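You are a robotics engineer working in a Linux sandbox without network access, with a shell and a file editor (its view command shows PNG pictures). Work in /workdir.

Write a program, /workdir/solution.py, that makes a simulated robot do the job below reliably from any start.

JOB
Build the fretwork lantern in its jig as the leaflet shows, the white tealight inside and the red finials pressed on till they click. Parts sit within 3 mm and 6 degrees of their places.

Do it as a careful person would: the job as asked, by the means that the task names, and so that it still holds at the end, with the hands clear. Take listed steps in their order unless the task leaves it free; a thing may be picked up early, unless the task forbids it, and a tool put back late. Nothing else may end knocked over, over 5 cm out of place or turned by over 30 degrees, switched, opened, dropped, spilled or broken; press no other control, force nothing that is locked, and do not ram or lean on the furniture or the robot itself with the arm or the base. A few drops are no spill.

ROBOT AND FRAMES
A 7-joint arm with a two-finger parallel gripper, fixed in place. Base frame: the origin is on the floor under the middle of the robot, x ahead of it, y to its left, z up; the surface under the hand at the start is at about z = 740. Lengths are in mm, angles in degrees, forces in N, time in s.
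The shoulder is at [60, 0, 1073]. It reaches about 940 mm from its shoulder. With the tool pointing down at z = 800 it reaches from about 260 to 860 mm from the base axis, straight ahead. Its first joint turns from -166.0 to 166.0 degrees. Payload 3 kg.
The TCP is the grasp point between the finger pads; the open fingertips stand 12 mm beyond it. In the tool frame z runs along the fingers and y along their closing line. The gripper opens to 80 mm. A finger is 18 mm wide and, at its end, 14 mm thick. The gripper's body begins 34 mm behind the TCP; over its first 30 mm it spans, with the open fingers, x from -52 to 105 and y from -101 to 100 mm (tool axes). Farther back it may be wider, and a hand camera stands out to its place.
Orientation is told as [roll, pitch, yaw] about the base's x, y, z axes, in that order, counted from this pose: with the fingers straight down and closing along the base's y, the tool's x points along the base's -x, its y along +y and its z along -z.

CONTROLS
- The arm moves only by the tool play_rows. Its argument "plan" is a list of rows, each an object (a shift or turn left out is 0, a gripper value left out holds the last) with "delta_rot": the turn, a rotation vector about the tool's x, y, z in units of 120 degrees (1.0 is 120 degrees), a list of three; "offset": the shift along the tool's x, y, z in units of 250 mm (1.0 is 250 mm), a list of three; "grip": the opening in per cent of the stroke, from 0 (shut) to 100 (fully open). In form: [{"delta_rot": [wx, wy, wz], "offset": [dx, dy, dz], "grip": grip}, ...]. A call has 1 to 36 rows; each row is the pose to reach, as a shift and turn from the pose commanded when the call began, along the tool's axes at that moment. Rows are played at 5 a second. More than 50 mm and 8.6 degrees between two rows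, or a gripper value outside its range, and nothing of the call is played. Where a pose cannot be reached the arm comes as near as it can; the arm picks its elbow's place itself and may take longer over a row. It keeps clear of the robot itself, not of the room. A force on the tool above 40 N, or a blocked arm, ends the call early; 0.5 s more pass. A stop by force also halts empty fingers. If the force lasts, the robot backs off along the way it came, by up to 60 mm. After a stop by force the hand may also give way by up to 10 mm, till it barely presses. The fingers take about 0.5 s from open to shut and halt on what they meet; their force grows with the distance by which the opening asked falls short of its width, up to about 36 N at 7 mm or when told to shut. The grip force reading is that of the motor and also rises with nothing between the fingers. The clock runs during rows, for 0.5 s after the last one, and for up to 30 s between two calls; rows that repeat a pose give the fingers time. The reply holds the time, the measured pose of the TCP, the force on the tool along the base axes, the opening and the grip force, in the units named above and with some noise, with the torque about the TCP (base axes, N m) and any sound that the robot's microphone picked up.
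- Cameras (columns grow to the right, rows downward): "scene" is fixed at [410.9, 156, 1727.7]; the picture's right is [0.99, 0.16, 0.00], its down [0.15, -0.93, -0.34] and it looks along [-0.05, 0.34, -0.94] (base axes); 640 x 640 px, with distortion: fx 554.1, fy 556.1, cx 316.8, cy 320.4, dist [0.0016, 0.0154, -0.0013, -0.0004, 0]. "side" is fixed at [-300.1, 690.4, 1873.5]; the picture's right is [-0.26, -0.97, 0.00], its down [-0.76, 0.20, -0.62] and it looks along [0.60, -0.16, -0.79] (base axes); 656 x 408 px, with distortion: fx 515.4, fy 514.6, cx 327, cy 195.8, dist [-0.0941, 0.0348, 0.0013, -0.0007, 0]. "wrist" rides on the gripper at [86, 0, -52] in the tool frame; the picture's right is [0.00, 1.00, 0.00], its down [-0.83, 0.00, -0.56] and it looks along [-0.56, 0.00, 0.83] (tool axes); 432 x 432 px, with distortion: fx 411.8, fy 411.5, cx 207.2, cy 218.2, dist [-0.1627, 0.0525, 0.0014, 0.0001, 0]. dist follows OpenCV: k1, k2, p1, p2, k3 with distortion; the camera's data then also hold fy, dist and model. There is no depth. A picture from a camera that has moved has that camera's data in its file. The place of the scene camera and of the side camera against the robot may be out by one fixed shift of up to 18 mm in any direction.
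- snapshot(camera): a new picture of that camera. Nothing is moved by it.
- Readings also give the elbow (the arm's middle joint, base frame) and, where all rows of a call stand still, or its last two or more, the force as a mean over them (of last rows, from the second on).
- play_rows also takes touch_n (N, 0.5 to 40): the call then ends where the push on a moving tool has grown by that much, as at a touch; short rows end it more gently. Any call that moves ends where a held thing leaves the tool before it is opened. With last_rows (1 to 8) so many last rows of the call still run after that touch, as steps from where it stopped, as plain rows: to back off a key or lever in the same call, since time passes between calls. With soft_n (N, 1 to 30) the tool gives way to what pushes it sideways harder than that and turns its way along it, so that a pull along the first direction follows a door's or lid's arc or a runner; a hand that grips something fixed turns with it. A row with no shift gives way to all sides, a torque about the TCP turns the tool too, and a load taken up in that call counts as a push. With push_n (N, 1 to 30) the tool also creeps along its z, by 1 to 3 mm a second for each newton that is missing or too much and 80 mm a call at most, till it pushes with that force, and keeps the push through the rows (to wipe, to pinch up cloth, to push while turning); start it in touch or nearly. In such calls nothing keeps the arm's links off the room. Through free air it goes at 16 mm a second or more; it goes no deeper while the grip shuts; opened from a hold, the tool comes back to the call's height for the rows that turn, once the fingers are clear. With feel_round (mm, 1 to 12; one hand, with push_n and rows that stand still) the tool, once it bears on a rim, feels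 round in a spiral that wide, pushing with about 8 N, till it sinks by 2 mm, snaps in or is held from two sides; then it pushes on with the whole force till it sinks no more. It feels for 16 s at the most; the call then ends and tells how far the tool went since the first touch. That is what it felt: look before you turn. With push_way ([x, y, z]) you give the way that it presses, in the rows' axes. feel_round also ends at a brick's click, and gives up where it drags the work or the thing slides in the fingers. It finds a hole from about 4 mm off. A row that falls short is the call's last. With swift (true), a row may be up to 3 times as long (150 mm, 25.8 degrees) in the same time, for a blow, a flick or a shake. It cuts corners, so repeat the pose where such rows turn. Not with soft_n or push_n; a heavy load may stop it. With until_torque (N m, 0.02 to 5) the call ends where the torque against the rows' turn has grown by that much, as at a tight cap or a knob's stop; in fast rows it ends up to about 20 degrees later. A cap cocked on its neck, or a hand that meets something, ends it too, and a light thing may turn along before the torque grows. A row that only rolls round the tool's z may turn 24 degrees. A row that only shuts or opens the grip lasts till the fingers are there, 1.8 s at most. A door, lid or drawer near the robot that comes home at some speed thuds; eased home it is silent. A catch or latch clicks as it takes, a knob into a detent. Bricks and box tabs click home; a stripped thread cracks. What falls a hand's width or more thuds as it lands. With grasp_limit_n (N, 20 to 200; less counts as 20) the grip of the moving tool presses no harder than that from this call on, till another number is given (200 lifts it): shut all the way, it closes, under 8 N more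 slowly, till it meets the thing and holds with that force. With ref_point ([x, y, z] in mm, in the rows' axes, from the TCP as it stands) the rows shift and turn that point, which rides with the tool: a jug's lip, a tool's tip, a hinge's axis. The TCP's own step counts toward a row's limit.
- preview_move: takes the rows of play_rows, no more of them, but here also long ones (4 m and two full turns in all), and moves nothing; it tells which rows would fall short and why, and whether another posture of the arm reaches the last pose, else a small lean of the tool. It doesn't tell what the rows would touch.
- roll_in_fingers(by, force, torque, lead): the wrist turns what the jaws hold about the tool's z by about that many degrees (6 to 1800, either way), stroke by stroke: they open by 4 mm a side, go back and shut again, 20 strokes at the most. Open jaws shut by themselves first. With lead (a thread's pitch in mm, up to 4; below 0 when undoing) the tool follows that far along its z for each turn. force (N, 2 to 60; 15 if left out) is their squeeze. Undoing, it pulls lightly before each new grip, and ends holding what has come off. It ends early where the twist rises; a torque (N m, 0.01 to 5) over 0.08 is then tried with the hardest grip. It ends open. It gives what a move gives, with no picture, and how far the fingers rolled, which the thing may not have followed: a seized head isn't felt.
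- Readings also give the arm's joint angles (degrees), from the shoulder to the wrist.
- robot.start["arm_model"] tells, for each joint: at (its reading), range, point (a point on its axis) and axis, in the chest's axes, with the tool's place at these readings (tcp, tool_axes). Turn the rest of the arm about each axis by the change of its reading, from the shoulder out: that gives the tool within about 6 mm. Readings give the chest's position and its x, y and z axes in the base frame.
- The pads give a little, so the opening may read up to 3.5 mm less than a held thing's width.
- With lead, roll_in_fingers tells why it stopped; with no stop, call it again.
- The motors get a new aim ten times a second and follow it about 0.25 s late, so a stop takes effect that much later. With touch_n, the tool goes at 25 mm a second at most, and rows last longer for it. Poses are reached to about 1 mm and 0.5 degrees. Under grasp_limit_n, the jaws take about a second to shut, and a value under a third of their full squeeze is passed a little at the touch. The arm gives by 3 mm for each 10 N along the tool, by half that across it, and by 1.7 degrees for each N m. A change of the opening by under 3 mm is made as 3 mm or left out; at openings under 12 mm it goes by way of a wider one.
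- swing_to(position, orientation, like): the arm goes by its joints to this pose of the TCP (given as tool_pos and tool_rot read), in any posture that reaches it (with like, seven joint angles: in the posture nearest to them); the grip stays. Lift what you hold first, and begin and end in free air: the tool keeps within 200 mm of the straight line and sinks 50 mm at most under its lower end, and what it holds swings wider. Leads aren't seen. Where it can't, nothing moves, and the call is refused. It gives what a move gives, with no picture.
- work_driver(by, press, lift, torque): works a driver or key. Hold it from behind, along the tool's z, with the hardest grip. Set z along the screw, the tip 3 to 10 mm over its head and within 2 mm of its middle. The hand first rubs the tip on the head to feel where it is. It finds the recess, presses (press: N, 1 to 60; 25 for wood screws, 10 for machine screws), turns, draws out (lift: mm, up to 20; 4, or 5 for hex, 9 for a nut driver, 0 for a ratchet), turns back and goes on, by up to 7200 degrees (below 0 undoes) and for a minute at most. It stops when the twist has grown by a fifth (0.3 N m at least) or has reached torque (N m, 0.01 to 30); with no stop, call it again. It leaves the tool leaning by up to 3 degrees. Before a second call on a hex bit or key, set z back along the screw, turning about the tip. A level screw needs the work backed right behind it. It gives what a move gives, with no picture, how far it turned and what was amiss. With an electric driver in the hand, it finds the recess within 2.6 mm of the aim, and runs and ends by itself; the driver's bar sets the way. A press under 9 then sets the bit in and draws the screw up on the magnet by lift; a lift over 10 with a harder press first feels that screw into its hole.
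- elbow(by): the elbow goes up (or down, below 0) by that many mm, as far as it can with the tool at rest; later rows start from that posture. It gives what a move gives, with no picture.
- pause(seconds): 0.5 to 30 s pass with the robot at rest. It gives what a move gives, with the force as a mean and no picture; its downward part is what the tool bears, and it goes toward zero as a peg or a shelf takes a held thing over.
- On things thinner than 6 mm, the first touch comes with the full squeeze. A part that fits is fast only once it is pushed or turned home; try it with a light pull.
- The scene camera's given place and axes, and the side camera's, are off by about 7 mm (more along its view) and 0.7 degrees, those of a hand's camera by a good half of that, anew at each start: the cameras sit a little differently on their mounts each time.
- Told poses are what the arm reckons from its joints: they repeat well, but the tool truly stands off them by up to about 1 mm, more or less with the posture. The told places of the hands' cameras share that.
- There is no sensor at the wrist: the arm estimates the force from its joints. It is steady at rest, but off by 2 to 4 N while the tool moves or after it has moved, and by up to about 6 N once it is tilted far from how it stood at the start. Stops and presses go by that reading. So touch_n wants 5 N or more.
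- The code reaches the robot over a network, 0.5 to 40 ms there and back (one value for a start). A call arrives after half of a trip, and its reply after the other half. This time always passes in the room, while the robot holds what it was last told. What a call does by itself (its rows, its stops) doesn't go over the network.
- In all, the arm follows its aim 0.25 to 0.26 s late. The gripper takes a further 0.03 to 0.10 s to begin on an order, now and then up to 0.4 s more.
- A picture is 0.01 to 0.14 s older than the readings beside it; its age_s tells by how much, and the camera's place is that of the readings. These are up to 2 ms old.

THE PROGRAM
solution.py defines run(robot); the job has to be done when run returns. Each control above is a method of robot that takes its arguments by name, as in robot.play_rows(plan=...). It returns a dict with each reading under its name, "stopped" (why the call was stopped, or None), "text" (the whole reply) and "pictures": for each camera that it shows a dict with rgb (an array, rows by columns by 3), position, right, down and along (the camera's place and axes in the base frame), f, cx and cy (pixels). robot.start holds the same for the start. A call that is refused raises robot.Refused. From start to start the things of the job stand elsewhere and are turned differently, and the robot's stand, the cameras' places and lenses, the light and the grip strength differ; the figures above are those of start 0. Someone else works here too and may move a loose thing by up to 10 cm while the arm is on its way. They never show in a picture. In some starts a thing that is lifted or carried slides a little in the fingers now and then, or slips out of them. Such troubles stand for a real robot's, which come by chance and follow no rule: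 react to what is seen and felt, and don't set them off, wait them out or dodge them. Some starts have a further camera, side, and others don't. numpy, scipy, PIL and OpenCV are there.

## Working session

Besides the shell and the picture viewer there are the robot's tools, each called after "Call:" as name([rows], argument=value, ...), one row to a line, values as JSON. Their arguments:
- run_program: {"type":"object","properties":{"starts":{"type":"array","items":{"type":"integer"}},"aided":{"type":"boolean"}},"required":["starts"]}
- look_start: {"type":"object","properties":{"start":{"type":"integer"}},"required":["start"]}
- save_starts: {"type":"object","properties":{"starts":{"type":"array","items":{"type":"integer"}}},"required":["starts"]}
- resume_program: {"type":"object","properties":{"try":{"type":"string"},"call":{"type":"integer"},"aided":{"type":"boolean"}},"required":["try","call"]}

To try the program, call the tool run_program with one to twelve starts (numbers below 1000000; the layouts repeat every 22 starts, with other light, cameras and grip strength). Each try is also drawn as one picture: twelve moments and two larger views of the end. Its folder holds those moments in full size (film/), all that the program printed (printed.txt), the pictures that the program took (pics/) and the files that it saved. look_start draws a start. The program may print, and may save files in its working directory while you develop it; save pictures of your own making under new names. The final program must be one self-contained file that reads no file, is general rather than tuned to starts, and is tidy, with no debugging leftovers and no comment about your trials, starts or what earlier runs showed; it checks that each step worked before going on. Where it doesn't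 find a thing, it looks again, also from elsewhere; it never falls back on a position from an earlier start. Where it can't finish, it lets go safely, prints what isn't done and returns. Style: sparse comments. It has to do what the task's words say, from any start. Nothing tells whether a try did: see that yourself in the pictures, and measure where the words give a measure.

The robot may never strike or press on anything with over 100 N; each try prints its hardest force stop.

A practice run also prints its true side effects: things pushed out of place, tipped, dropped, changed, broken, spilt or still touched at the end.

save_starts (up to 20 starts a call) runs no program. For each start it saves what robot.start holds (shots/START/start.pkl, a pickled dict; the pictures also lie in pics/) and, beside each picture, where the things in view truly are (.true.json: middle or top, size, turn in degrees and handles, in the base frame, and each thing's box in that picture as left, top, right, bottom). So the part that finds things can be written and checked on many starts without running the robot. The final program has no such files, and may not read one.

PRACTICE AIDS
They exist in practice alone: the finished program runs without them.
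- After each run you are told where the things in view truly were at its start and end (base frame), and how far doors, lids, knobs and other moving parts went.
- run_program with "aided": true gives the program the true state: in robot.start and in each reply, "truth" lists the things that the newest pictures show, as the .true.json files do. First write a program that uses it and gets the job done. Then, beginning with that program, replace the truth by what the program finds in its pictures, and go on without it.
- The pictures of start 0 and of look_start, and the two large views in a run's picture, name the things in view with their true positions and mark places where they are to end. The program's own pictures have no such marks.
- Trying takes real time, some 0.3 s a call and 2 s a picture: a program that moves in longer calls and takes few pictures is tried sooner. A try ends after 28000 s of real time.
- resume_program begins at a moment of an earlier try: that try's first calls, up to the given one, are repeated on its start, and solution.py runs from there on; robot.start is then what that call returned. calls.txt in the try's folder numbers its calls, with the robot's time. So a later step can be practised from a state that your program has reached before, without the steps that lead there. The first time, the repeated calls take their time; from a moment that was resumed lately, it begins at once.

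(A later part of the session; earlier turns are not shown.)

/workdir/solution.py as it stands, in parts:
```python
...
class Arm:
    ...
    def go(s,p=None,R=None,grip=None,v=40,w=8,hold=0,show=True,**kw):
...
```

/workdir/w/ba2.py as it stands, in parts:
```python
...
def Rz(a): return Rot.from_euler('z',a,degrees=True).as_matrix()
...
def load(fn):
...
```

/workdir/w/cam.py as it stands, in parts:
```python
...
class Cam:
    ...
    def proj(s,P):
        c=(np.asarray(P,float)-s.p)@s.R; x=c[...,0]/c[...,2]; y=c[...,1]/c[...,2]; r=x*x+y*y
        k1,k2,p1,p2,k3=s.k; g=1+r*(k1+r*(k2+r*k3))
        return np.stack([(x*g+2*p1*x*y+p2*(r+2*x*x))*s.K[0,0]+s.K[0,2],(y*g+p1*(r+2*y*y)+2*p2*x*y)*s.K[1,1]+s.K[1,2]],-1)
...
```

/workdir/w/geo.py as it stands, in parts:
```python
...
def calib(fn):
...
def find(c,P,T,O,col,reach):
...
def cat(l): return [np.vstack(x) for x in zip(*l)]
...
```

View /workdir/w/a.png

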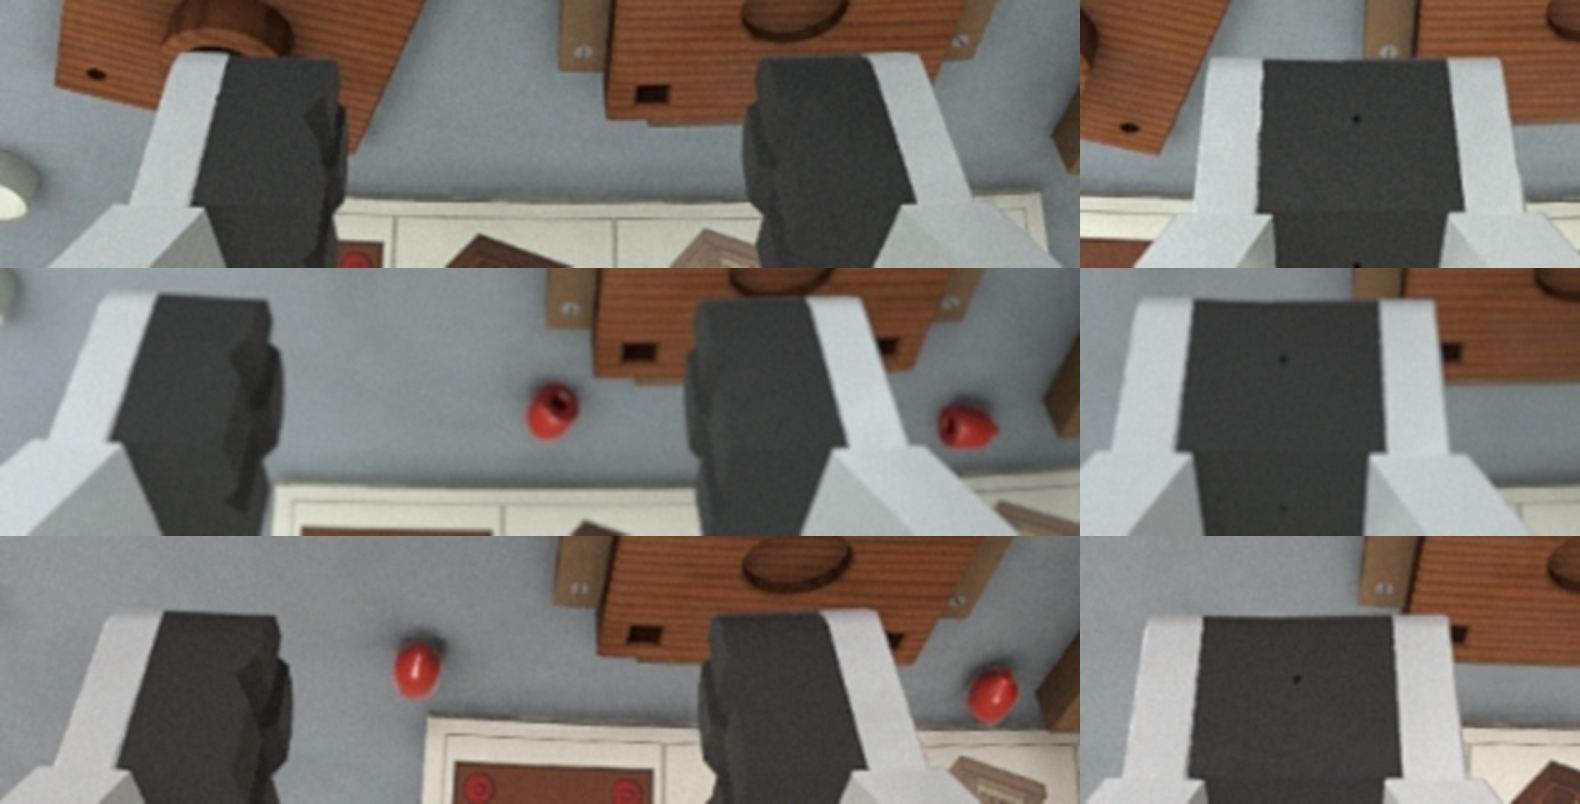

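```bash
cd /workdir; cat > w/fing.py <<'E'
from geo import *
R0=np.diag([-1.,1,-1])
def rpy(r,p,y): return Rot.from_euler('xyz',[r,p,y],degrees=True).as_matrix()@R0
def seg(a,b,o,n=12):
    a=np.array(a,float);b=np.array(b,float);u=np.linspace(0,1,n)[:,None]
    return a+(b-a)*u,np.tile((b-a)/np.linalg.norm(b-a),(n,1)),np.tile(np.array(o,float),(n,1))
for fn in ['runs/005_start1','runs/005_start7','runs/005_start4']:
    cams,B,Y,mk,x=calib(fn)
    LL=pickle.load(open(fn+'/log.pkl','rb'))
    ps=[];Rs=[]
    for l in LL:
        c=Cam(l['pic']);R=rpy(*l['last']['tool_rot']);ps.append(R.T@(c.p0-l['last']['tool_pos']));Rs.append(R.T@c.R0)
    p=np.mean(ps,0);Rm=Rot.from_matrix(Rs).mean()
    print('mount',p.round(3),np.std(ps,0).round(2),Rm.as_matrix().round(4).tolist(),(Rot.from_matrix(Rs)*Rm.inv()).as_rotvec(degrees=True).std(0).round(3))
    cs=[]
    for l in LL:
        if l['tag']=='grip':
            c=Cam(l['pic']); c.p0=p;c.R0=Rm.as_matrix();c.set(x[:6]);c.w=l['last']['width'];cs.append(c)
    def model(x,c):
        h=c.w/2;o=[]
        for s in(1,-1):
            o.append(seg([x[0],s*(h+x[1]),-2],[x[0],s*(h+x[1]+x[2]),8.5],[0,s,0]))
            o.append(seg([x[0],s*(h+3),x[3]],[x[0],s*(h+7.5),x[3]],[0,0,1],6))
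        P,T,O=cat(o); return P@Rz(x[5]).T+[0,x[4],0],T,O
    xx=np.array([8.7,9,0,12,0,0])
    for reach in(8,4,2,2):
        M=[(c,)+find(c,*model(xx,c),[1,1,1],reach) for c in cs]
        f=lambda x:np.concatenate([((c.proj(model(x,c)[0])-q)*n).sum(1)[ok] for c,q,n,ok in M])
        r=least_squares(f,xx,loss='cauchy',f_scale=.4); xx=r.x
    print('finger',xx.round(2),np.median(np.abs(r.fun)).round(2),len(r.fun),[c.w for c in cs])
E
python3 w/fing.py | grep -v sd
```

```text
runs/005_start1 [-3.92  0.2   3.61  0.07  0.48 -0.18  2.    0.12 -1.77 -0.03  0.04  0.03 -0.09  0.32  0.33 -0.39 -0.19] 
mount [ 85.157  -0.226 -50.626] [1.53 1.28 0.48] [[-0.0013, -0.8269, -0.5624], [1.0, -0.001, -0.0008], [0.0001, -0.5624, 0.8269]] [0.044 0.034 0.027]
finger [ 6.84  8.96 -0.01 11.7  -1.14  0.3 ] 0.11 109 [80.0, 60.0, 40.0, 20.0, 0.0]
runs/005_start7 [ 2.73  2.72  4.88  0.02  0.37 -0.27 -1.29 -1.34 -1.73 -0.12 -0.07 -0.06 -0.04 -0.01  0.   -0.22 -0.11] 
mount [ 87.15   -0.283 -50.666] [1.3  1.24 0.36] [[-0.0008, -0.8266, -0.5627], [1.0, -0.0006, -0.0005], [0.0001, -0.5627, 0.8266]] [0.042 0.044 0.03 ]
finger [ 9.46  9.46 -0.02 11.44 -0.29  0.15] 0.15 136 [80.1, 59.8, 39.9, 19.9, 0.0]
runs/005_start4 [ 2.25 -1.24  5.94 -0.05  0.18  0.11  1.53  1.63 -1.31 -0.17 -0.01 -0.02  0.   -0.02  0.02 -0.19 -0.11] 
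mount [ 85.139   0.056 -50.641] [1.34 1.37 0.45] [[-0.0006, -0.8265, -0.5629], [1.0, -0.0004, -0.0005], [0.0002, -0.5629, 0.8265]] [0.061 0.084 0.032]
finger [ 8.08  9.37 -0.04 10.85  0.17  0.13] 0.09 136 [80.1, 60.0, 40.0, 20.1, 0.0]
```

```bash
cd /workdir; cat > w/t.py <<'E'
from geo import *
R0=np.diag([-1.,1,-1])
def rpy(r,p,y): return Rot.from_euler('xyz',[r,p,y],degrees=True).as_matrix()@R0
for fn in ['runs/005_start1','runs/005_start7','runs/005_start4']:
    LL=pickle.load(open(fn+'/log.pkl','rb'))
    A=[];b=[]
    for l in LL:
        R=rpy(*l['last']['tool_rot']);A.append(np.c_[R,np.eye(3)]);b.append(l['pic']['position']-l['last']['tool_pos'])
    A=np.vstack(A);b=np.concatenate(b);x=np.linalg.lstsq(A,b,rcond=None)[0];print(x.round(2),(A@x-b).reshape(-1,3).std(0).round(2))
    m=LL[0]['model']
    print(np.mean([fk(m,l['last']['joint angles'])[0]-l['last']['tool_pos'] for l in LL],0).round(2),np.std([fk(m,l['last']['joint angles'])[0]-l['last']['tool_pos'] for l in LL],0).round(2), LL[0]['last']['chest position'],LL[5]['last']['chest position'])
for s in range(22):
    st=pickle.load(open(f'shots/{s}/start.pkl','rb'));R=rpy(*st['tool_rot']);p=st['pictures']['wrist']
    print(s,(R.T@(p['position']-st['tool_pos'])).round(1),(R.T@p['along']).round(3),p['rgb'].shape,p['f'],p['cx'],p['cy'],st['pictures']['scene']['position'],st['pictures']['scene']['f'])
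E
python3 w/t.py
```

```text
[ 86.4    0.02 -51.88   2.32   0.03  -1.39] [0.15 0.14 0.11]
[-0.01  0.15  0.07] [0.23 0.36 0.32] [0.0, -0.0, 1073.1] [0.0, -0.0, 1073.1]
[ 86.4    0.02 -51.98  -1.77  -0.93  -1.28] [0.18 0.12 0.24]
[-0.04  0.19 -0.14] [0.24 0.34 0.35] [-0.2, -0.0, 1073.1] [-0.2, -0.1, 1073.1]
[ 86.36   0.02 -52.1    1.06   1.96  -1.57] [0.2  0.14 0.15]
[-0.12  0.   -0.07] [0.33 0.32 0.35] [-0.0, 0.0, 1073.0] [-0.0, 0.0, 1073.0]
0 [ 84.7  -1.4 -50.8] [-0.562  0.002  0.827] (432, 432, 3) 411.8 207.2 218.2 [ 410.9  156.  1727.7] 554.1
1 [ 84.2   0.1 -50.3] [-0.562 -0.002  0.827] (432, 432, 3) 411.8 207.2 218.2 [ 452.6   74.3 1800.6] 579.3
2 [ 88.2   0.6 -50.6] [-0.564  0.001  0.826] (432, 432, 3) 411.8 207.2 218.2 [ 377.2 -222.4 1726.9] 582.4
3 [ 86.3   1.8 -51.2] [-0.561 -0.001  0.827] (432, 432, 3) 411.8 207.2 218.2 [ 600.6  -15.5 1795. ] 654.6
4 [ 85.3   2.1 -50.5] [-0.563  0.     0.826] (432, 432, 3) 411.8 207.2 218.2 [ 627.9  321.1 1757.9] 606.9
5 [ 85.6   1.5 -50.7] [-0.562  0.001  0.827] (432, 432, 3) 411.8 207.2 218.2 [ 435.1    7.5 1774.6] 626.3
6 [ 88.    0.5 -51. ] [-0.562  0.001  0.827] (432, 432, 3) 411.8 207.2 218.2 [ 487.6   28.2 1802.1] 590.2
7 [ 88.2  -1.  -50.5] [-0.562 -0.001  0.827] (432, 432, 3) 411.8 207.2 218.2 [ 350.8  -44.7 1730.5] 593.0
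8 [ 86.2   1.8 -51. ] [-0.563  0.     0.826] (432, 432, 3) 411.8 207.2 218.2 [ 443.1   39.5 1774.5] 610.6
9 [ 83.9   0.4 -50.4] [-0.563 -0.001  0.827] (432, 432, 3) 411.8 207.2 218.2 [ 435.4  -88.1 1756.8] 545.4
10 [ 85.4  -1.4 -50.6] [-0.562 -0.     0.827] (432, 432, 3) 411.8 207.2 218.2 [ 315.3 -216.5 1688.1] 583.7
11 [ 84.8   1.  -50.5] [-0.562 -0.     0.827] (432, 432, 3) 411.8 207.2 218.2 [ 381.6  232.6 1820.9] 595.0
12 [ 85.5   1.8 -50.4] [-0.563 -0.001  0.826] (432, 432, 3) 411.8 207.2 218.2 [ 597.3 -189.5 1759. ] 517.9
13 [ 88.   -0.1 -50.7] [-0.562  0.001  0.827] (432, 432, 3) 411.8 207.2 218.2 [ 344.3  163.5 1720.5] 698.6
14 [ 87.5  -1.5 -50.7] [-0.563 -0.001  0.827] (432, 432, 3) 411.8 207.2 218.2 [ 270.8   35.  1732.6] 675.2
15 [ 84.5   0.8 -50.6] [-0.562  0.001  0.827] (432, 432, 3) 411.8 207.2 218.2 [ 446.9 -115.1 1724.1] 588.0
16 [ 87.5   1.5 -50.8] [-0.564  0.001  0.826] (432, 432, 3) 411.8 207.2 218.2 [ 246.6  -83.6 2080.1] 855.1
17 [ 84.6   1.3 -50.8] [-0.56  -0.002  0.828] (432, 432, 3) 411.8 207.2 218.2 [ 141.8  175.8 2047.8] 855.1
18 [ 88.3   0.9 -50.9] [-0.562  0.     0.827] (432, 432, 3) 411.8 207.2 218.2 [ 392.   -23.2 1804.1] 667.9
19 [ 87.6   1.8 -50.7] [-0.561  0.     0.828] (432, 432, 3) 411.8 207.2 218.2 [ 140.8  443.7 1701. ] 623.1
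20 [ 86.2   2.3 -50.1] [-0.562 -0.001  0.827] (432, 432, 3) 411.8 207.2 218.2 [ 342.6  306.6 1770.4] 620.2
21 [ 84.4  -0.9 -50.8] [-0.562  0.001  0.827] (432, 432, 3) 411.8 207.2 218.2 [  71.6 -104.7 2037.4] 855.1
```

```bash
cd /workdir; cat > w/geo2.py <<'E'
from geo import *
import geo,ba2,sys
R0=np.diag([-1.,1,-1])
def rpy(r,p,y): return Rot.from_euler('xyz',[r,p,y],degrees=True).as_matrix()@R0
MP=np.array([86.4,0,-52]); a=np.radians(34.25); MR=np.array([[0,-np.cos(a),-np.sin(a)],[1,0,0],[0,-np.sin(a),np.cos(a)]])
def fix(L,mode):
    off=np.mean([l['pic']['position']-l['last']['tool_pos']-rpy(*l['last']['tool_rot'])@MP for l in L],0)
    for l in L:
        p=l['pic']; R=rpy(*l['last']['tool_rot'])
        if l['cam']!='wrist': continue
        if mode in(0,):
            p['right'],p['down'],p['along']=(R@MR).T
        R=np.array([p['right'],p['down'],p['along']]).T@MR.T
        p['position']=l['last']['tool_pos']+R@MP if mode<2 else p['position']-off
    return L
def seg(a,b,o,n=12):
    a=np.array(a,float);b=np.array(b,float);u=np.linspace(0,1,n)[:,None]
    return a+(b-a)*u,np.tile((b-a)/np.linalg.norm(b-a),(n,1)),np.tile(np.array(o,float),(n,1))
if __name__=='__main__':
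 for mode in(0,1,2):
  print('mode',mode)
  for fn in ['runs/005_start1','runs/005_start7','runs/005_start4']:
    LL=fix(pickle.load(open(fn+'/log.pkl','rb')),mode); pickle.dump(LL,open('w/log.pkl','wb'))
    cams,B,Y,mk,x=calib('w')
    cs=[]
    for l in LL:
        if l['tag']=='grip':
            c=Cam(l['pic']); c.p0=MP;c.R0=MR;c.set(x[:6]);c.w=l['last']['width'];cs.append(c)
    def model(x,c):
        h=c.w/2;o=[]
        for s in(1,-1):
            o.append(seg([x[0],s*(h+x[1]),-2],[x[0],s*(h+x[1]+x[2]),8.5],[0,s,0]))
            o.append(seg([x[0],s*(h+3),x[3]],[x[0],s*(h+7.5),x[3]],[0,0,1],6))
        P,T,O=cat(o); return P@Rz(x[5]).T+[0,x[4],0],T,O
    xx=np.array([8.7,9,0,10,0,0])
    for reach in(8,4,2,2):
        M=[(c,)+find(c,*model(xx,c),[1,1,1],reach) for c in cs]
        f=lambda x:np.concatenate([((c.proj(model(x,c)[0])-q)*n).sum(1)[ok] for c,q,n,ok in M])
        r=least_squares(f,xx,loss='cauchy',f_scale=.4); xx=r.x
    print('    finger',xx.round(2),np.median(np.abs(r.fun)).round(2),len(r.fun))
E
sed -i "s/print(fn,r.x.round(2),'\\\\n  sd',sd.round(2))/print(r.x.round(2),'rms',r.fun[:-8].std().round(3))/" w/geo.py; python3 w/geo2.py
```

```text
mode 0
[-3.7  -0.22  2.12  0.04  0.41 -0.24 -0.57  0.56 -0.39  0.1   0.01  0.04 -0.06  0.35  0.33  0.03 -0.  ] rms 0.228
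    finger [ 9.58  9.48 -0.07  8.98 -0.04 -0.02] 0.13 138
[ 2.88  2.57  4.04 -0.02  0.33 -0.34 -0.02  0.37  0.05  0.04 -0.04 -0.01 -0.09 -0.02  0.08 -0.16 -0.08] rms 0.269
    finger [ 9.23  9.48 -0.05  9.44  0.2   0.03] 0.13 137
[ 2.53 -0.83  6.09  0.09  0.11  0.16 -0.03  0.02  0.03 -0.17  0.01  0.01 -0.04 -0.    0.   -0.2  -0.12] rms 0.224
    finger [ 9.02  9.37 -0.05  9.59  0.32  0.16] 0.1 138
mode 1
[-4.12 -0.1   2.83  0.05  0.5  -0.32 -0.26  0.42 -0.32  0.12  0.01  0.05 -0.07  0.34  0.31 -0.11 -0.07] rms 0.184
    finger [ 9.08  9.48 -0.05  9.54 -0.26 -0.13] 0.14 139
[ 2.81  2.69  4.41 -0.01  0.34 -0.35 -0.01  0.02 -0.07 -0.02 -0.04 -0.03 -0.07 -0.03  0.08 -0.23 -0.11] rms 0.221
    finger [ 8.95  9.47 -0.04  9.69  0.16  0.02] 0.13 137
[ 2.33 -0.73  5.74  0.05  0.15  0.08  0.04  0.09  0.34 -0.1   0.01  0.02 -0.04 -0.01  0.05 -0.19 -0.1 ] rms 0.243
    finger [ 9.08  9.38 -0.06  9.2   0.23  0.07] 0.11 138
mode 2
[-3.92  0.2   3.61  0.07  0.48 -0.18 -0.31  0.09 -0.26 -0.03  0.04  0.03 -0.09  0.32  0.33 -0.39 -0.19] rms 0.215
    finger [ 8.44  9.46 -0.04 10.02 -0.19  0.04] 0.13 136
[ 2.73  2.72  4.89  0.02  0.37 -0.27  0.48 -0.42 -0.42 -0.12 -0.07 -0.06 -0.04 -0.01  0.   -0.22 -0.11] rms 0.25
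    finger [ 8.7   9.46 -0.03 10.11  0.07  0.12] 0.14 137
[ 2.25 -1.24  5.94 -0.05  0.18  0.11  0.47 -0.35  0.16 -0.17 -0.01 -0.02  0.   -0.02  0.02 -0.19 -0.11] rms 0.239
    finger [ 9.33  9.37 -0.06  9.51  0.17  0.11] 0.1 138
```

```bash
mkdir -p /workdir/src; cd /workdir; cat > src/10_core.py <<'E'
"""Builds the fretwork lantern: tealight, posts, panels, roof, finials."""
import cv2
import numpy as np
from scipy import ndimage
from scipy.optimize import least_squares
from scipy.spatial.transform import Rotation

X, Y, Z = np.eye(3)
TOOL_DOWN = np.diag([-1.0, 1.0, -1.0])


class Trouble(Exception):
    """A step that could not be done."""


def vec(*v):
    return np.array(v, float)


def unit(v):
    return v / np.linalg.norm(v, axis=-1, keepdims=True)


def turn(rotvec):
    return Rotation.from_rotvec(np.asarray(rotvec, float), degrees=True).as_matrix()


def turn_of(R):
    return Rotation.from_matrix(R).as_rotvec(degrees=True)


def Rz(angle):
    return turn(Z * angle)


def tool(yaw, pitch=0.0, roll=0.0):
    return Rotation.from_euler("xyz", [roll, pitch, yaw], degrees=True).as_matrix() @ TOOL_DOWN


def heading(v):
    return float(np.degrees(np.arctan2(v[1], v[0])))


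def wrap(angle, period=360.0):
    return (angle + period / 2) % period - period / 2


class Pose:
    def __init__(self, p=(0, 0, 0), R=np.eye(3)):
        self.p, self.R = np.array(p, float), np.array(R, float)

    def __matmul__(self, other):
        return Pose(self(other.p), self.R @ other.R)

    def __call__(self, points):
        return np.asarray(points, float) @ self.R.T + self.p

    def __add__(self, shift):
        return Pose(self.p + shift, self.R)

    def inv(self):
        return Pose(-self.R.T @ self.p, self.R.T)

    def nudged(self, d):
        """Shifted by d[:3] and turned by d[3:], both in its own axes."""
        return self @ Pose(d[:3], turn(d[3:6]))

    def toward(self, other, share):
        return Pose(self.p + (other.p - self.p) * share, self.R @ turn(turn_of(self.R.T @ other.R) * share))

    def gap(self, other):
        return np.linalg.norm(other.p - self.p), np.linalg.norm(turn_of(self.R.T @ other.R))

    def at_height(self, z):
        return Pose([self.p[0], self.p[1], z], self.R)

    @property
    def yaw(self):
        return heading(self.R[:, 0])


class Chain:
    """Kinematics of the arm, for many postures at once."""

    def __init__(self, start):
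        model = start["arm_model"]
        chest = Pose(start["chest position"], np.array(start["chest axes"]).T)
        self.zero = np.array(model["at"])
        self.low, self.high = np.array(model["range"]).T
        self.points = chest(model["point"])
        self.axes = unit(np.array(model["axis"]) @ chest.R.T)
        self.tcp = chest @ Pose(model["tcp"], np.array(model["tool_axes"]).T)
        self.cross = np.array([np.cross(a, np.eye(3)).T for a in self.axes])

    def forward(self, q):
        angle = np.radians(np.atleast_2d(q) - self.zero)
        R, t = np.tile(np.eye(3), (len(angle), 1, 1)), np.zeros((len(angle), 3))
        axes, points = [], []
        for a, axis, point, K in zip(angle.T, self.axes, self.points, self.cross):
            axes.append(R @ axis)
            points.append(R @ point + t)
            R = R @ (np.eye(3) + np.sin(a)[:, None, None] * K + (1 - np.cos(a))[:, None, None] * (K @ K))
            t = points[-1] - R @ point
        return R @ self.tcp.p + t, R @ self.tcp.R, np.stack(axes, 1), np.stack(points, 1)

    def inverse(self, poses, seed=None):
        """Easy postures for the poses, and by how many degrees each stays off the joint limits."""
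        p, R = np.array([a.p for a in poses]), np.array([a.R for a in poses])
        if seed is None:
            q = np.tile(vec(0, 15, 0, 115, 0, 50, 0), (len(p), 1))
            wrist = p - 207 * R[:, :, 2]
            q[:, 0] = np.degrees(np.arctan2(wrist[:, 1], wrist[:, 0] - self.points[0, 0]))
            middle = (self.low[6] + self.high[6]) / 2
            q[:, 6] = middle + wrap(q[:, 0] - np.degrees(np.arctan2(-R[:, 0, 1], R[:, 1, 1])) - middle)
        else:
            q = np.broadcast_to(seed, (len(p), 7)).copy()
        for step in range(40):
            p_now, R_now, axes, points = self.forward(q)
            miss = np.c_[(p - p_now) / 300, Rotation.from_matrix(R @ R_now.transpose(0, 2, 1)).as_rotvec()]
            J = np.concatenate([np.cross(axes, p_now[:, None] - points) / 300, axes], 2).transpose(0, 2, 1)
            wish = np.clip(self.low + 25 - q, 0, None) - np.clip(q - self.high + 25, 0, None)
            wish = np.radians(0.5 * wish - q * vec(0, 0, 0.3, 0, 0.06, 0, 0)) * (step < 32)
            gain = np.linalg.solve(J @ J.transpose(0, 2, 1) + 1e-3 * np.eye(6), miss[..., None] - J @ wish[..., None])
            dq = np.degrees(wish + (J.transpose(0, 2, 1) @ gain)[..., 0])
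            q = np.clip(q + dq / np.maximum(1, np.abs(dq).max(1, keepdims=True) / 20), self.low, self.high)
        spare = np.minimum(q - self.low - vec(0, 0, 0, 24, 0, 0, 0), self.high - q).min(1)
        return q, np.where(np.abs(miss).max(1) < 2e-3, spare, -1.0)
E
cat > src/20_view.py <<'E'


# ---------------------------------------------------------------- pictures

class View:
    """A picture with its lens and the camera's pose."""

    def __init__(self, picture, pose=None):
        self.rgb = np.asarray(picture["rgb"])
        self.smooth = cv2.GaussianBlur(self.rgb.astype(np.float32), (0, 0), 0.6)
        axes = np.array([picture["right"], picture["down"], picture["along"]]).T
        self.pose = pose or Pose(picture["position"], Rotation.from_matrix(axes).as_matrix())
        self.focal = vec(picture["f"], picture.get("fy", picture["f"]))
        self.centre = vec(picture["cx"], picture["cy"])
        self.dist = np.array(picture.get("dist", np.zeros(5)), float)
        self.hidden = np.zeros(self.rgb.shape[:2], np.uint8)

    def project(self, points, pose=None):
        pose = pose or self.pose
        c = (np.asarray(points, float) - pose.p) @ pose.R
        depth = np.maximum(c[..., 2], 1e-3)
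        x, y = np.clip(c[..., 0] / depth, -1.2, 1.2), np.clip(c[..., 1] / depth, -1.2, 1.2)
        k1, k2, p1, p2, k3 = self.dist
        r = x * x + y * y
        g = 1 + r * (k1 + r * (k2 + r * k3))
        bent = [x * g + 2 * p1 * x * y + p2 * (r + 2 * x * x), y * g + p1 * (r + 2 * y * y) + 2 * p2 * x * y]
        return np.stack(bent, -1) * self.focal + self.centre

    def rays(self, pixels):
        flat = (np.asarray(pixels, float).reshape(-1, 1, 2) - self.centre) / self.focal
        flat = cv2.undistortPoints(flat, np.eye(3), self.dist)[:, 0]
        return np.c_[flat, np.ones(len(flat))] @ self.pose.R.T

    def on_level(self, pixels, z):
        rays = self.rays(pixels)
        return self.pose.p + rays * ((z - self.pose.p[2]) / rays[:, 2])[:, None]

    def sample(self, pixels, image=None):
        uv = np.asarray(pixels, np.float32)
        image = self.smooth if image is None else image
        flat = uv.reshape(-1, uv.shape[-2], 2)
        out = cv2.remap(image, flat[..., 0], flat[..., 1], cv2.INTER_LINEAR, borderMode=cv2.BORDER_REPLICATE)
        return out.reshape(uv.shape[:-1] + image.shape[2:])

    def sees(self, pixels, border=3):
        size = np.array(self.rgb.shape[1::-1])
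        inside = ((pixels >= border) & (pixels <= size - 1 - border)).all(-1)
        at = np.clip(np.rint(pixels), 0, size - 1).astype(int)
        return inside & (self.hidden[at[..., 1], at[..., 0]] == 0)

    def cover(self, points, mask=None, grow=2):
        """Marks the convex hull of the points in the mask, by default as hidden."""
        mask = self.hidden if mask is None else mask
        hull = cv2.convexHull(np.rint(self.project(points)).astype(np.int32))
        cv2.fillConvexPoly(mask, hull, 1)
        if grow:
            cv2.polylines(mask, [hull], True, 1, 2 * grow + 1)
        return mask


class Edges:
    """Points on a thing's outline: place, direction, way out, and the change of colour on the way out."""

    def __init__(self, at, along, out, change):
        self.at = np.array(at, float).reshape(-1, 3)
        self.along, self.out, self.change = (
            np.broadcast_to(np.asarray(a, float), self.at.shape) for a in (along, out, change))

    def __len__(self):
        return len(self.at)

    def __add__(self, other):
        return Edges(*(np.vstack(pair) for pair in zip(self.parts(), other.parts())))

    def __radd__(self, zero):
        return self

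    def __getitem__(self, pick):
        return Edges(*(a[pick] for a in self.parts()))

    def parts(self):
        return self.at, self.along, self.out, self.change

    def placed(self, pose):
        return Edges(pose(self.at), self.along @ pose.R.T, self.out @ pose.R.T, self.change)

    def facing(self, eye):
        """The sine by which each edge's outer side looks at the eye."""
        return (unit(eye - self.at) * self.out).sum(1)


def line(a, b, out, change, step=2.5):
    a, b = np.asarray(a, float), np.asarray(b, float)
    return Edges(np.linspace(a, b, max(2, int(np.linalg.norm(b - a) / step) + 1)), unit(b - a), out, change)


def circle(centre, radius, change, count=24):
    a = np.linspace(0, 2 * np.pi, count, endpoint=False)
    out = np.c_[np.cos(a), np.sin(a), 0 * a]
    return Edges(np.asarray(centre, float) + radius * out, np.cross(Z, out), out, change)


def oblong(centre, half_x, half_y, change, step=2.5, trim=1.5):
    centre = np.asarray(centre, float)
    return sum(line(centre + s * a * u - (b - trim) * v, centre + s * a * u + (b - trim) * v, s * u, change, step)
               for a, u, b, v in ((half_x, X, half_y, Y), (half_y, Y, half_x, X)) for s in (1, -1))


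def corners(low, high):
    return np.array([[x, y, z] for x in (low[0], high[0]) for y in (low[1], high[1]) for z in (low[2], high[2])], float)


def normals(view, edges):
    uv = view.project(edges.at)
    t = view.project(edges.at + 0.2 * edges.along) - uv
    n = np.c_[-t[:, 1], t[:, 0]] / (np.linalg.norm(t, axis=1, keepdims=True) + 1e-9)
    side = ((view.project(edges.at + 0.2 * edges.out) - uv) * n).sum(1)
    return uv, n * np.where(side < 0, -1, 1)[:, None]


def contrast(step, change):
    """How strongly a colour step is of the expected kind; no expectation takes any step."""
    size = np.linalg.norm(change, axis=-1)
    return np.where(size > 0, (step * change).sum(-1) / (size + 1e-9), 0.6 * np.linalg.norm(step, axis=-1))


def trace(view, edges, reach):
    """Looks across each edge for the step in colour. Gives pixels, normals, found and in view."""
    uv, n = normals(view, edges)
    s = np.arange(-reach - 1.5, reach + 1.6, 0.25)
    profile = view.sample(uv[:, None] + n[:, None] * s[:, None])
    step, s = contrast(profile[:, 4:] - profile[:, :-4], edges.change[:, None]), s[2:-2]
    best = (step * (1 - 0.4 * (s / (reach + 1)) ** 2)).argmax(1)
    peak = step[np.arange(len(best)), best]
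    weight = np.clip(step - 0.6 * peak[:, None], 0, None) * (np.abs(s - s[best][:, None]) < 1.6)
    offset = (weight * s).sum(1) / (weight.sum(1) + 1e-9)
    found = uv + n * offset[:, None]
    seen = view.sees(uv)
    return found, n, seen & view.sees(found) & (peak > 2.5) & (np.abs(offset) < reach), seen


def response(view, edges, poses, cap=10.0):
    """For each pose, how well the picture bears out the edges put there (0 to 1)."""
    p, R = np.array([a.p for a in poses])[:, None], np.array([a.R.T for a in poses])
    at = edges.at @ R + p
    uv = view.project(at)
    t = unit(view.project(at + 0.2 * edges.along @ R) - uv + 1e-9)
    n = t[..., ::-1] * vec(-1, 1)
    n *= np.sign(((view.project(at + 0.2 * edges.out @ R) - uv) * n).sum(-1, keepdims=True))
    step = contrast(view.sample(uv + 1.5 * n) - view.sample(uv - 1.5 * n), edges.change)
    return (np.clip(step / (2 * cap), -0.5, 1) * view.sees(uv)).mean(1)


def fit(sights, place, spread, reaches=(5, 3, 2, 1.5), start=None):
    """Fits the pose place(x) to (view, edges) pairs; spread is how far each of x is expected to go.

    Gives x and the share of the edges in view that agree with it.
    """
    spread = np.asarray(spread, float)
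    x = np.zeros(len(spread)) if start is None else np.array(start, float)
    for reach in reaches:
        traced = [(view, edges.at, *trace(view, edges.placed(place(x)), reach)) for view, edges in sights]

        def misses(x):
            pose = place(x)
            return np.concatenate([((view.project(pose(at[ok])) - found[ok]) * n[ok]).sum(1)
                                   for view, at, found, n, ok, _ in traced])

        soft = max(0.4, reach / 5)
        x = least_squares(lambda x: np.r_[soften(misses(x), soft), x / spread], x, method="lm", max_nfev=200).x
    in_view = sum(seen.sum() for *_, seen in traced)
    return x, (np.abs(misses(x)) < 1.0).sum() / max(in_view, 8)


def soften(miss, scale):
    """Residuals whose squares add up to a Cauchy loss."""
    return np.sign(miss) * scale * np.sqrt(np.log1p((miss / scale) ** 2))
E
cat > src/30_arm.py <<'E'


# ---------------------------------------------------------------- the arm

FINGER_HALF, FINGER_END, PAD_THICK = 9.0, 9.5, 9.43
TILT = np.radians(34.25)
MOUNT = Pose([86.4, 0, -52], [[0, -np.cos(TILT), -np.sin(TILT)], [1, 0, 0], [0, -np.sin(TILT), np.cos(TILT)]])


class Arm:
    """Moves and looks in true coordinates, given the joints' zero errors and the camera's true mount."""

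    def __init__(self, robot):
        self.robot, self.chain = robot, Chain(robot.start)
        self.mount, self.joint_error = MOUNT, np.zeros(7)
        self.read(robot.start)
        self.aim = self.pose

    def read(self, reply):
        self.reply, self.stopped = reply, reply.get("stopped")
        roll, pitch, yaw = reply["tool_rot"]
        self.told = Pose(reply["tool_pos"], tool(yaw, pitch, roll))
        self.q, self.width = np.array(reply["joint angles"], float), float(reply["width"])
        self.force = np.array(reply["contact_force"], float)
        self.joints = [a[0] for a in self.chain.forward(self.q)[2:]]
        self.pose = self.corrected(self.told, self.joints, self.joint_error)

    @staticmethod
    def corrected(told, joints, error):
        axes, points = joints
        return Pose(told.p + np.radians(error) @ np.cross(axes, told.p - points), turn(error @ axes) @ told.R)

    def play(self, poses, grip=None, **options):
        back = self.aim.inv()
        rows = [{"offset": (d.p / 250).tolist(), "delta_rot": (turn_of(d.R) / 120).tolist()}
                for d in (back @ pose for pose in poses)]
        if grip is not None:
            for row in rows:
                row["grip"] = float(np.clip(grip / 0.8, 0, 100))
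        self.read(self.robot.play_rows(plan=rows, **options))
        self.aim = self.pose if self.stopped else poses[-1]
        return not self.stopped

    def move(self, *path, step=40.0, rest=0, **options):
        """Straight lines through the poses, step mm a row. False if something stopped it."""
        poses, last = [], self.aim
        for goal in path:
            far, round_by = last.gap(goal)
            count = max(1, int(np.ceil(max(far / step, round_by / 8))))
            poses += [last.toward(goal, (i + 1) / count) for i in range(count)]
            last = goal
        poses += [last] * rest
        return all(self.play(poses[i:i + 36], **options) for i in range(0, len(poses), 36))

    def settle(self, goal, within=0.15, point=(0, 0, 0)):
        """Takes out what the servos leave over, for a point that rides with the tool."""
        for _ in range(5):
            if np.linalg.norm(self.pose(point) - goal(point)) < within and self.pose.gap(goal)[1] < 2 * within:
                break
            self.aim = self.pose
            if not self.move(goal):
                return False
        self.aim = goal
        return True

    def swing(self, goal, like):
        angles = Rotation.from_matrix(goal.R @ TOOL_DOWN).as_euler("xyz", degrees=True)
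        self.read(self.robot.swing_to(position=goal.p.tolist(), orientation=angles.tolist(), like=like.tolist()))
        self.aim = self.pose
        return not self.stopped

    def grip(self, opening, limit=200):
        self.play([self.aim] * 2, opening, grasp_limit_n=limit)
        return self.width

    def look(self):
        picture = self.robot.snapshot(camera="wrist")["pictures"]["wrist"]
        view = View(picture)
        view.told = Pose(self.told.p, view.pose.R @ MOUNT.R.T)
        view.joints, view.width = self.joints, self.width
        view.hand = self.corrected(view.told, self.joints, self.joint_error)
        view.pose = view.hand @ self.mount
        for side in (1, -1):
            inner = side * (self.width / 2 - 1.5)
            view.cover(view.hand(corners([-10, inner, -12], [10, inner + side * 17, FINGER_END + 1])))
            view.cover(view.hand(corners([-11, inner + side * 8, -30], [11, inner + side * 30, -4])))
        return view

    def overview(self, camera="scene"):
        return View(self.robot.snapshot(camera=camera)["pictures"][camera])
E
cat > dev/e4.py <<'E'

import pickle,time
np.set_printoptions(suppress=True,precision=2,linewidth=200)
def run(robot):
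    a=Arm(robot); log=[]
    def st(tag,goal):
        print(tag,'err',a.pose.p-goal.p,turn_of(a.pose.R@goal.R.T),'q',a.q,'F',a.force,'t',a.reply['clock'],a.stopped)
    def swing(goal):
        q,sp=a.chain.inverse([goal]); t=time.time(); a.swing(goal,q[0]); st('swing',goal); print('   like',q[0],sp,round(time.time()-t,1))
    def snap(tag):
        pic=robot.snapshot(camera='wrist')['pictures']['wrist']; log.append(dict(tag=tag,cam='wrist',pic=pic,last={k:v for k,v in a.reply.items() if k!='pictures'}))
    def look(tg,R,d,tag):
        g=Pose(np.array(tg)-R@(MOUNT.p+MOUNT.R[:,2]*d),R)
        up=max(1000,g.p[2]); a.move(a.aim.at_height(max(1000,a.aim.p[2])))
        q,sp=a.chain.inverse([g.at_height(up)]); a.swing(g.at_height(up),q[0]); a.move(g,rest=1); snap(tag)
    swing(Pose([600,-60,1000],tool(0))); print(a.reply['text'])
    for g in (Pose([617,-108,900],tool(0)),Pose([617,-108,880],tool(0)),Pose([713,-12,900],tool(90))):
        a.move(g); st('move',g)
        for i in range(4):
            a.aim=a.pose; a.move(g); st('  settle',g)
        a.aim=g
        for i in range(4):
            g=g+[0,0,-3]; a.move(g,step=1.5); st('  down',g)
    swing(Pose([500,-300,1000],tool(120,-40)))
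    swing(Pose([500,-300,1000],tool(-90,20)))
    swing(Pose([550,-280,1000],tool(0)))
    a.grip(0); g=Pose([550,-280,760],tool(0)); a.move(g); a.settle(g); st('above',g)
    a.move(g+[0,0,-20],step=1,touch_n=6); st('touch',g); print(a.reply['text'])
    a.play([a.aim]*3); st('still',g)
    p=a.pose; a.move(a.aim+[0,0,10]); st('up10',p+[0,0,10])
    a.move(g+[0,0,-20],step=5,touch_n=6); st('touch',g)
    p=a.pose; a.move(a.aim+[0,0,10]); st('up10',p+[0,0,10])
    a.move(g+[0,0,-10]); st('push0',g)
    for k in range(4): a.move(a.aim+[0,0,-2],rest=2); st('push',g)
    a.move(g); a.grip(80)
    for yaw in (0,90,-90,45): look([430,-162,755],tool(yaw,15),220,'roof')
    look([430,-162,755],tool(-60,-15),230,'roof')
    for yaw,p in ((0,15),(-90,15),(0,-20)): look([702,-378,750],tool(yaw,p),170,'tea')
    for yaw,p in ((65,30),(-25,30),(-25,-10),(65,-10)): look([655,-224,750],tool(yaw,p),150,'fin')
    for x,yaw,p in ((581,0,30),(637,0,30),(600,90,30),(730,90,30),(610,60,0)): look([x,110,862],tool(yaw,p),170,'post')
    for x,yaw,p in ((581,0,0),(600,90,20),(730,90,20),(640,-45,10)): look([x,230,800],tool(yaw,p),260,'panel')
    g=Pose([581,230,900],tool(90)); a.move(a.aim.at_height(1000),Pose([581,230,1000],tool(90)),g,grip=30); a.move(g.at_height(836)); a.settle(g.at_height(836)); snap('around'); a.grip(0); st('grip',g); print(a.width); snap('held')
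    a.move(g.at_height(1000)); a.move(Pose([500,0,1000],tool(90))); snap('held'); 
    a.move(Pose([560,-380,900],tool(0)),Pose([560,-380,850],tool(0)));snap('held')
    a.move(Pose([560,-380,815],tool(0,0,35))); a.grip(40); a.move(a.aim+[0,0,150]); a.grip(80)
    t=[x for x in robot.snapshot(camera='scene')['truth'] if x['name']=='fretwork panel' and x['tilt']>30][0]; print(t)
    look(t['centre'],tool(0,30),190,'lying');look(t['centre'],tool(0,0),190,'lying');look(t['centre'],tool(-90,0),190,'lying')
    log[0]['model']=robot.start['arm_model']
    pickle.dump(log,open('log.pkl','wb'))
E
cat src/[123]*.py dev/e4.py > solution.py
```

```text
(no output)
```

Call:
run_program(starts=[7], aided=true)

```text
start 7: the program crashed; ended at 89 s after 72 calls; force stops 1, the hardest at 40 N; side effects: none; picture: runs/006_start7/film.png
truly, at the start (base frame, mm): white tealight middle [702.0, -378.0, 748.0], turned 68.0 degrees; lantern roof middle [430.0, -162.0, 755.0], turned 3.0 degrees; grooved post middle [581.0, 110.0, 815.0], turned -90.0 degrees; fretwork panel middle [581.0, 230.0, 794.0], turned -90.0 degrees; grooved post middle [637.0, 110.0, 815.0], turned 0.0 degrees; fretwork panel middle [637.0, 230.0, 794.0], turned -90.0 degrees; grooved post middle [693.0, 110.0, 815.0], turned 0.0 degrees; fretwork panel middle [693.0, 230.0, 794.0], turned -90.0 degrees; grooved post middle [749.0, 110.0, 815.0], turned -90.0 degrees; fretwork panel middle [749.0, 230.0, 794.0], turned -90.0 degrees; red finial middle [655.0, -224.0, 750.0], turned 65.0 degrees; red finial middle [790.0, 52.0, 750.0], turned 34.0 degrees; red finial middle [539.0, -426.0, 750.0], turned 59.0 degrees; red finial middle [773.0, -141.0, 750.0], turned -12.0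 degrees; lantern base middle [665.0, -60.0, 751.0], turned -90.0 degrees
truly, at the end (base frame, mm): white tealight middle [702.0, -378.0, 748.0], turned 68.0 degrees; lantern roof middle [430.0, -162.0, 755.0], turned 3.0 degrees; grooved post middle [581.0, 110.0, 815.0], turned -90.0 degrees; fretwork panel middle [581.0, 230.0, 794.0], turned -90.0 degrees; grooved post middle [637.0, 110.0, 815.0], turned 0.0 degrees; fretwork panel middle [637.0, 230.0, 794.0], turned -90.0 degrees; grooved post middle [693.0, 110.0, 815.0], turned 0.0 degrees; fretwork panel middle [693.0, 230.0, 794.0], turned -90.0 degrees; grooved post middle [749.0, 110.0, 815.0], turned -90.0 degrees; fretwork panel middle [749.0, 230.0, 794.0], turned -90.0 degrees; red finial middle [655.0, -224.0, 750.0], turned 65.0 degrees; red finial middle [790.0, 52.0, 750.0], turned 34.0 degrees; red finial middle [539.0, -426.0, 750.0], turned 59.0 degrees; red finial middle [773.0, -141.0, 750.0], turned -12.0 degrees; lantern base middle [665.0, -60.0, 751.0], turned -90.0 degrees
ill err [-0.5  0.2 -8. ] [-0.1 -0.4 -0. ] q [-29.6  35.7  -0.1 121.9   0.5  22.  -30.2] F [-0.6  1.3  1.6] t 49.3 None
up10 err [ 0.   0.  -0.7] [0. 0. 0.] q [-29.6  34.3  -0.1 122.3   0.5  22.9 -30.2] F [-2.3  1.1 -0.2] t 50.0 None
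touch err [-0.5  0.3 -8.3] [0. 0. 0.] q [-29.5  35.8  -0.3 121.6   0.4  22.7 -30. ] F [-2.5  1.3  1.7] t 51.4 stopped in row 4: the force on the tool changed by as much as was asked; the commanded pose now lies on the row's line, as far along as the tool got
up10 err [ 0.6 -0.8 -0.1] [0. 0. 0.] q [-29.5  34.4  -0.3 121.8   0.4  23.7 -30. ] F [-0.9  0.1 -0.7] t 52.2 None
push0 err [ 0.3 -0.9 -8.4] [0. 0. 0.] q [-29.5  35.9  -0.3 121.3   0.4  22.8 -30. ] F [0.3 1.7 1.2] t 53.1 stopped in row 1: the force on the tool passed its limit at 40 N (the readings are from after the stop); the commanded pose is now the measured one
push err [ 0.3 -0.9 -8.4] [0. 0. 0.] q [-29.5  35.9  -0.3 121.3   0.4  22.8 -30. ] F [-0.7  2.1  4.9] t 54.3 None
push err [ 0.3 -0.9 -8.4] [0. 0. 0.] q [-29.5  35.9  -0.3 121.3   0.4  22.8 -30. ] F [-2.4  3.2  9.6] t 55.4 None
push err [ 0.3 -0.9 -8.4] [0. 0. 0.] q [-29.5  36.   -0.3 121.2   0.4  22.8 -30. ] F [-4.2  4.3 14.3] t 56.5 None
push err [ 0.3 -0.9 -8.5] [0. 0. 0.] q [-29.5  36.   -0.3 121.2   0.4  22.9 -30. ] F [-5.8  5.3 18.8] t 57.6 None
Traceback (most recent call last):
  File "solution.py", line 432, in run
    for yaw,p in ((0,15),(-90,15),(0,-20)): look([702,-378,750],tool(yaw,p),170,'tea')
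                                            ~~~~^^^^^^^^^^^^^^^^^^^^^^^^^^^^^^^^^^^^^^
  File "solution.py", line 409, in look
    q,sp=a.chain.inverse([g.at_height(up)]); a.swing(g.at_height(up),q[0]); a.move(g,rest=1); snap(tag)
                                             ~~~~~~~^^^^^^^^^^^^^^^^^^^^^^
  File "solution.py", line 372, in swing
    self.read(self.robot.swing_to(position=goal.p.tolist(), orientation=angles.tolist(), like=like.tolist()))
              ~~~~~~~~~~~~~~~~~~~^^^^^^^^^^^^^^^^^^^^^^^^^^^^^^^^^^^^^^^^^^^^^^^^^^^^^^^^^^^^^^^^^^^^^^^^^^^
Refused: it found no way there; nothing moved
```

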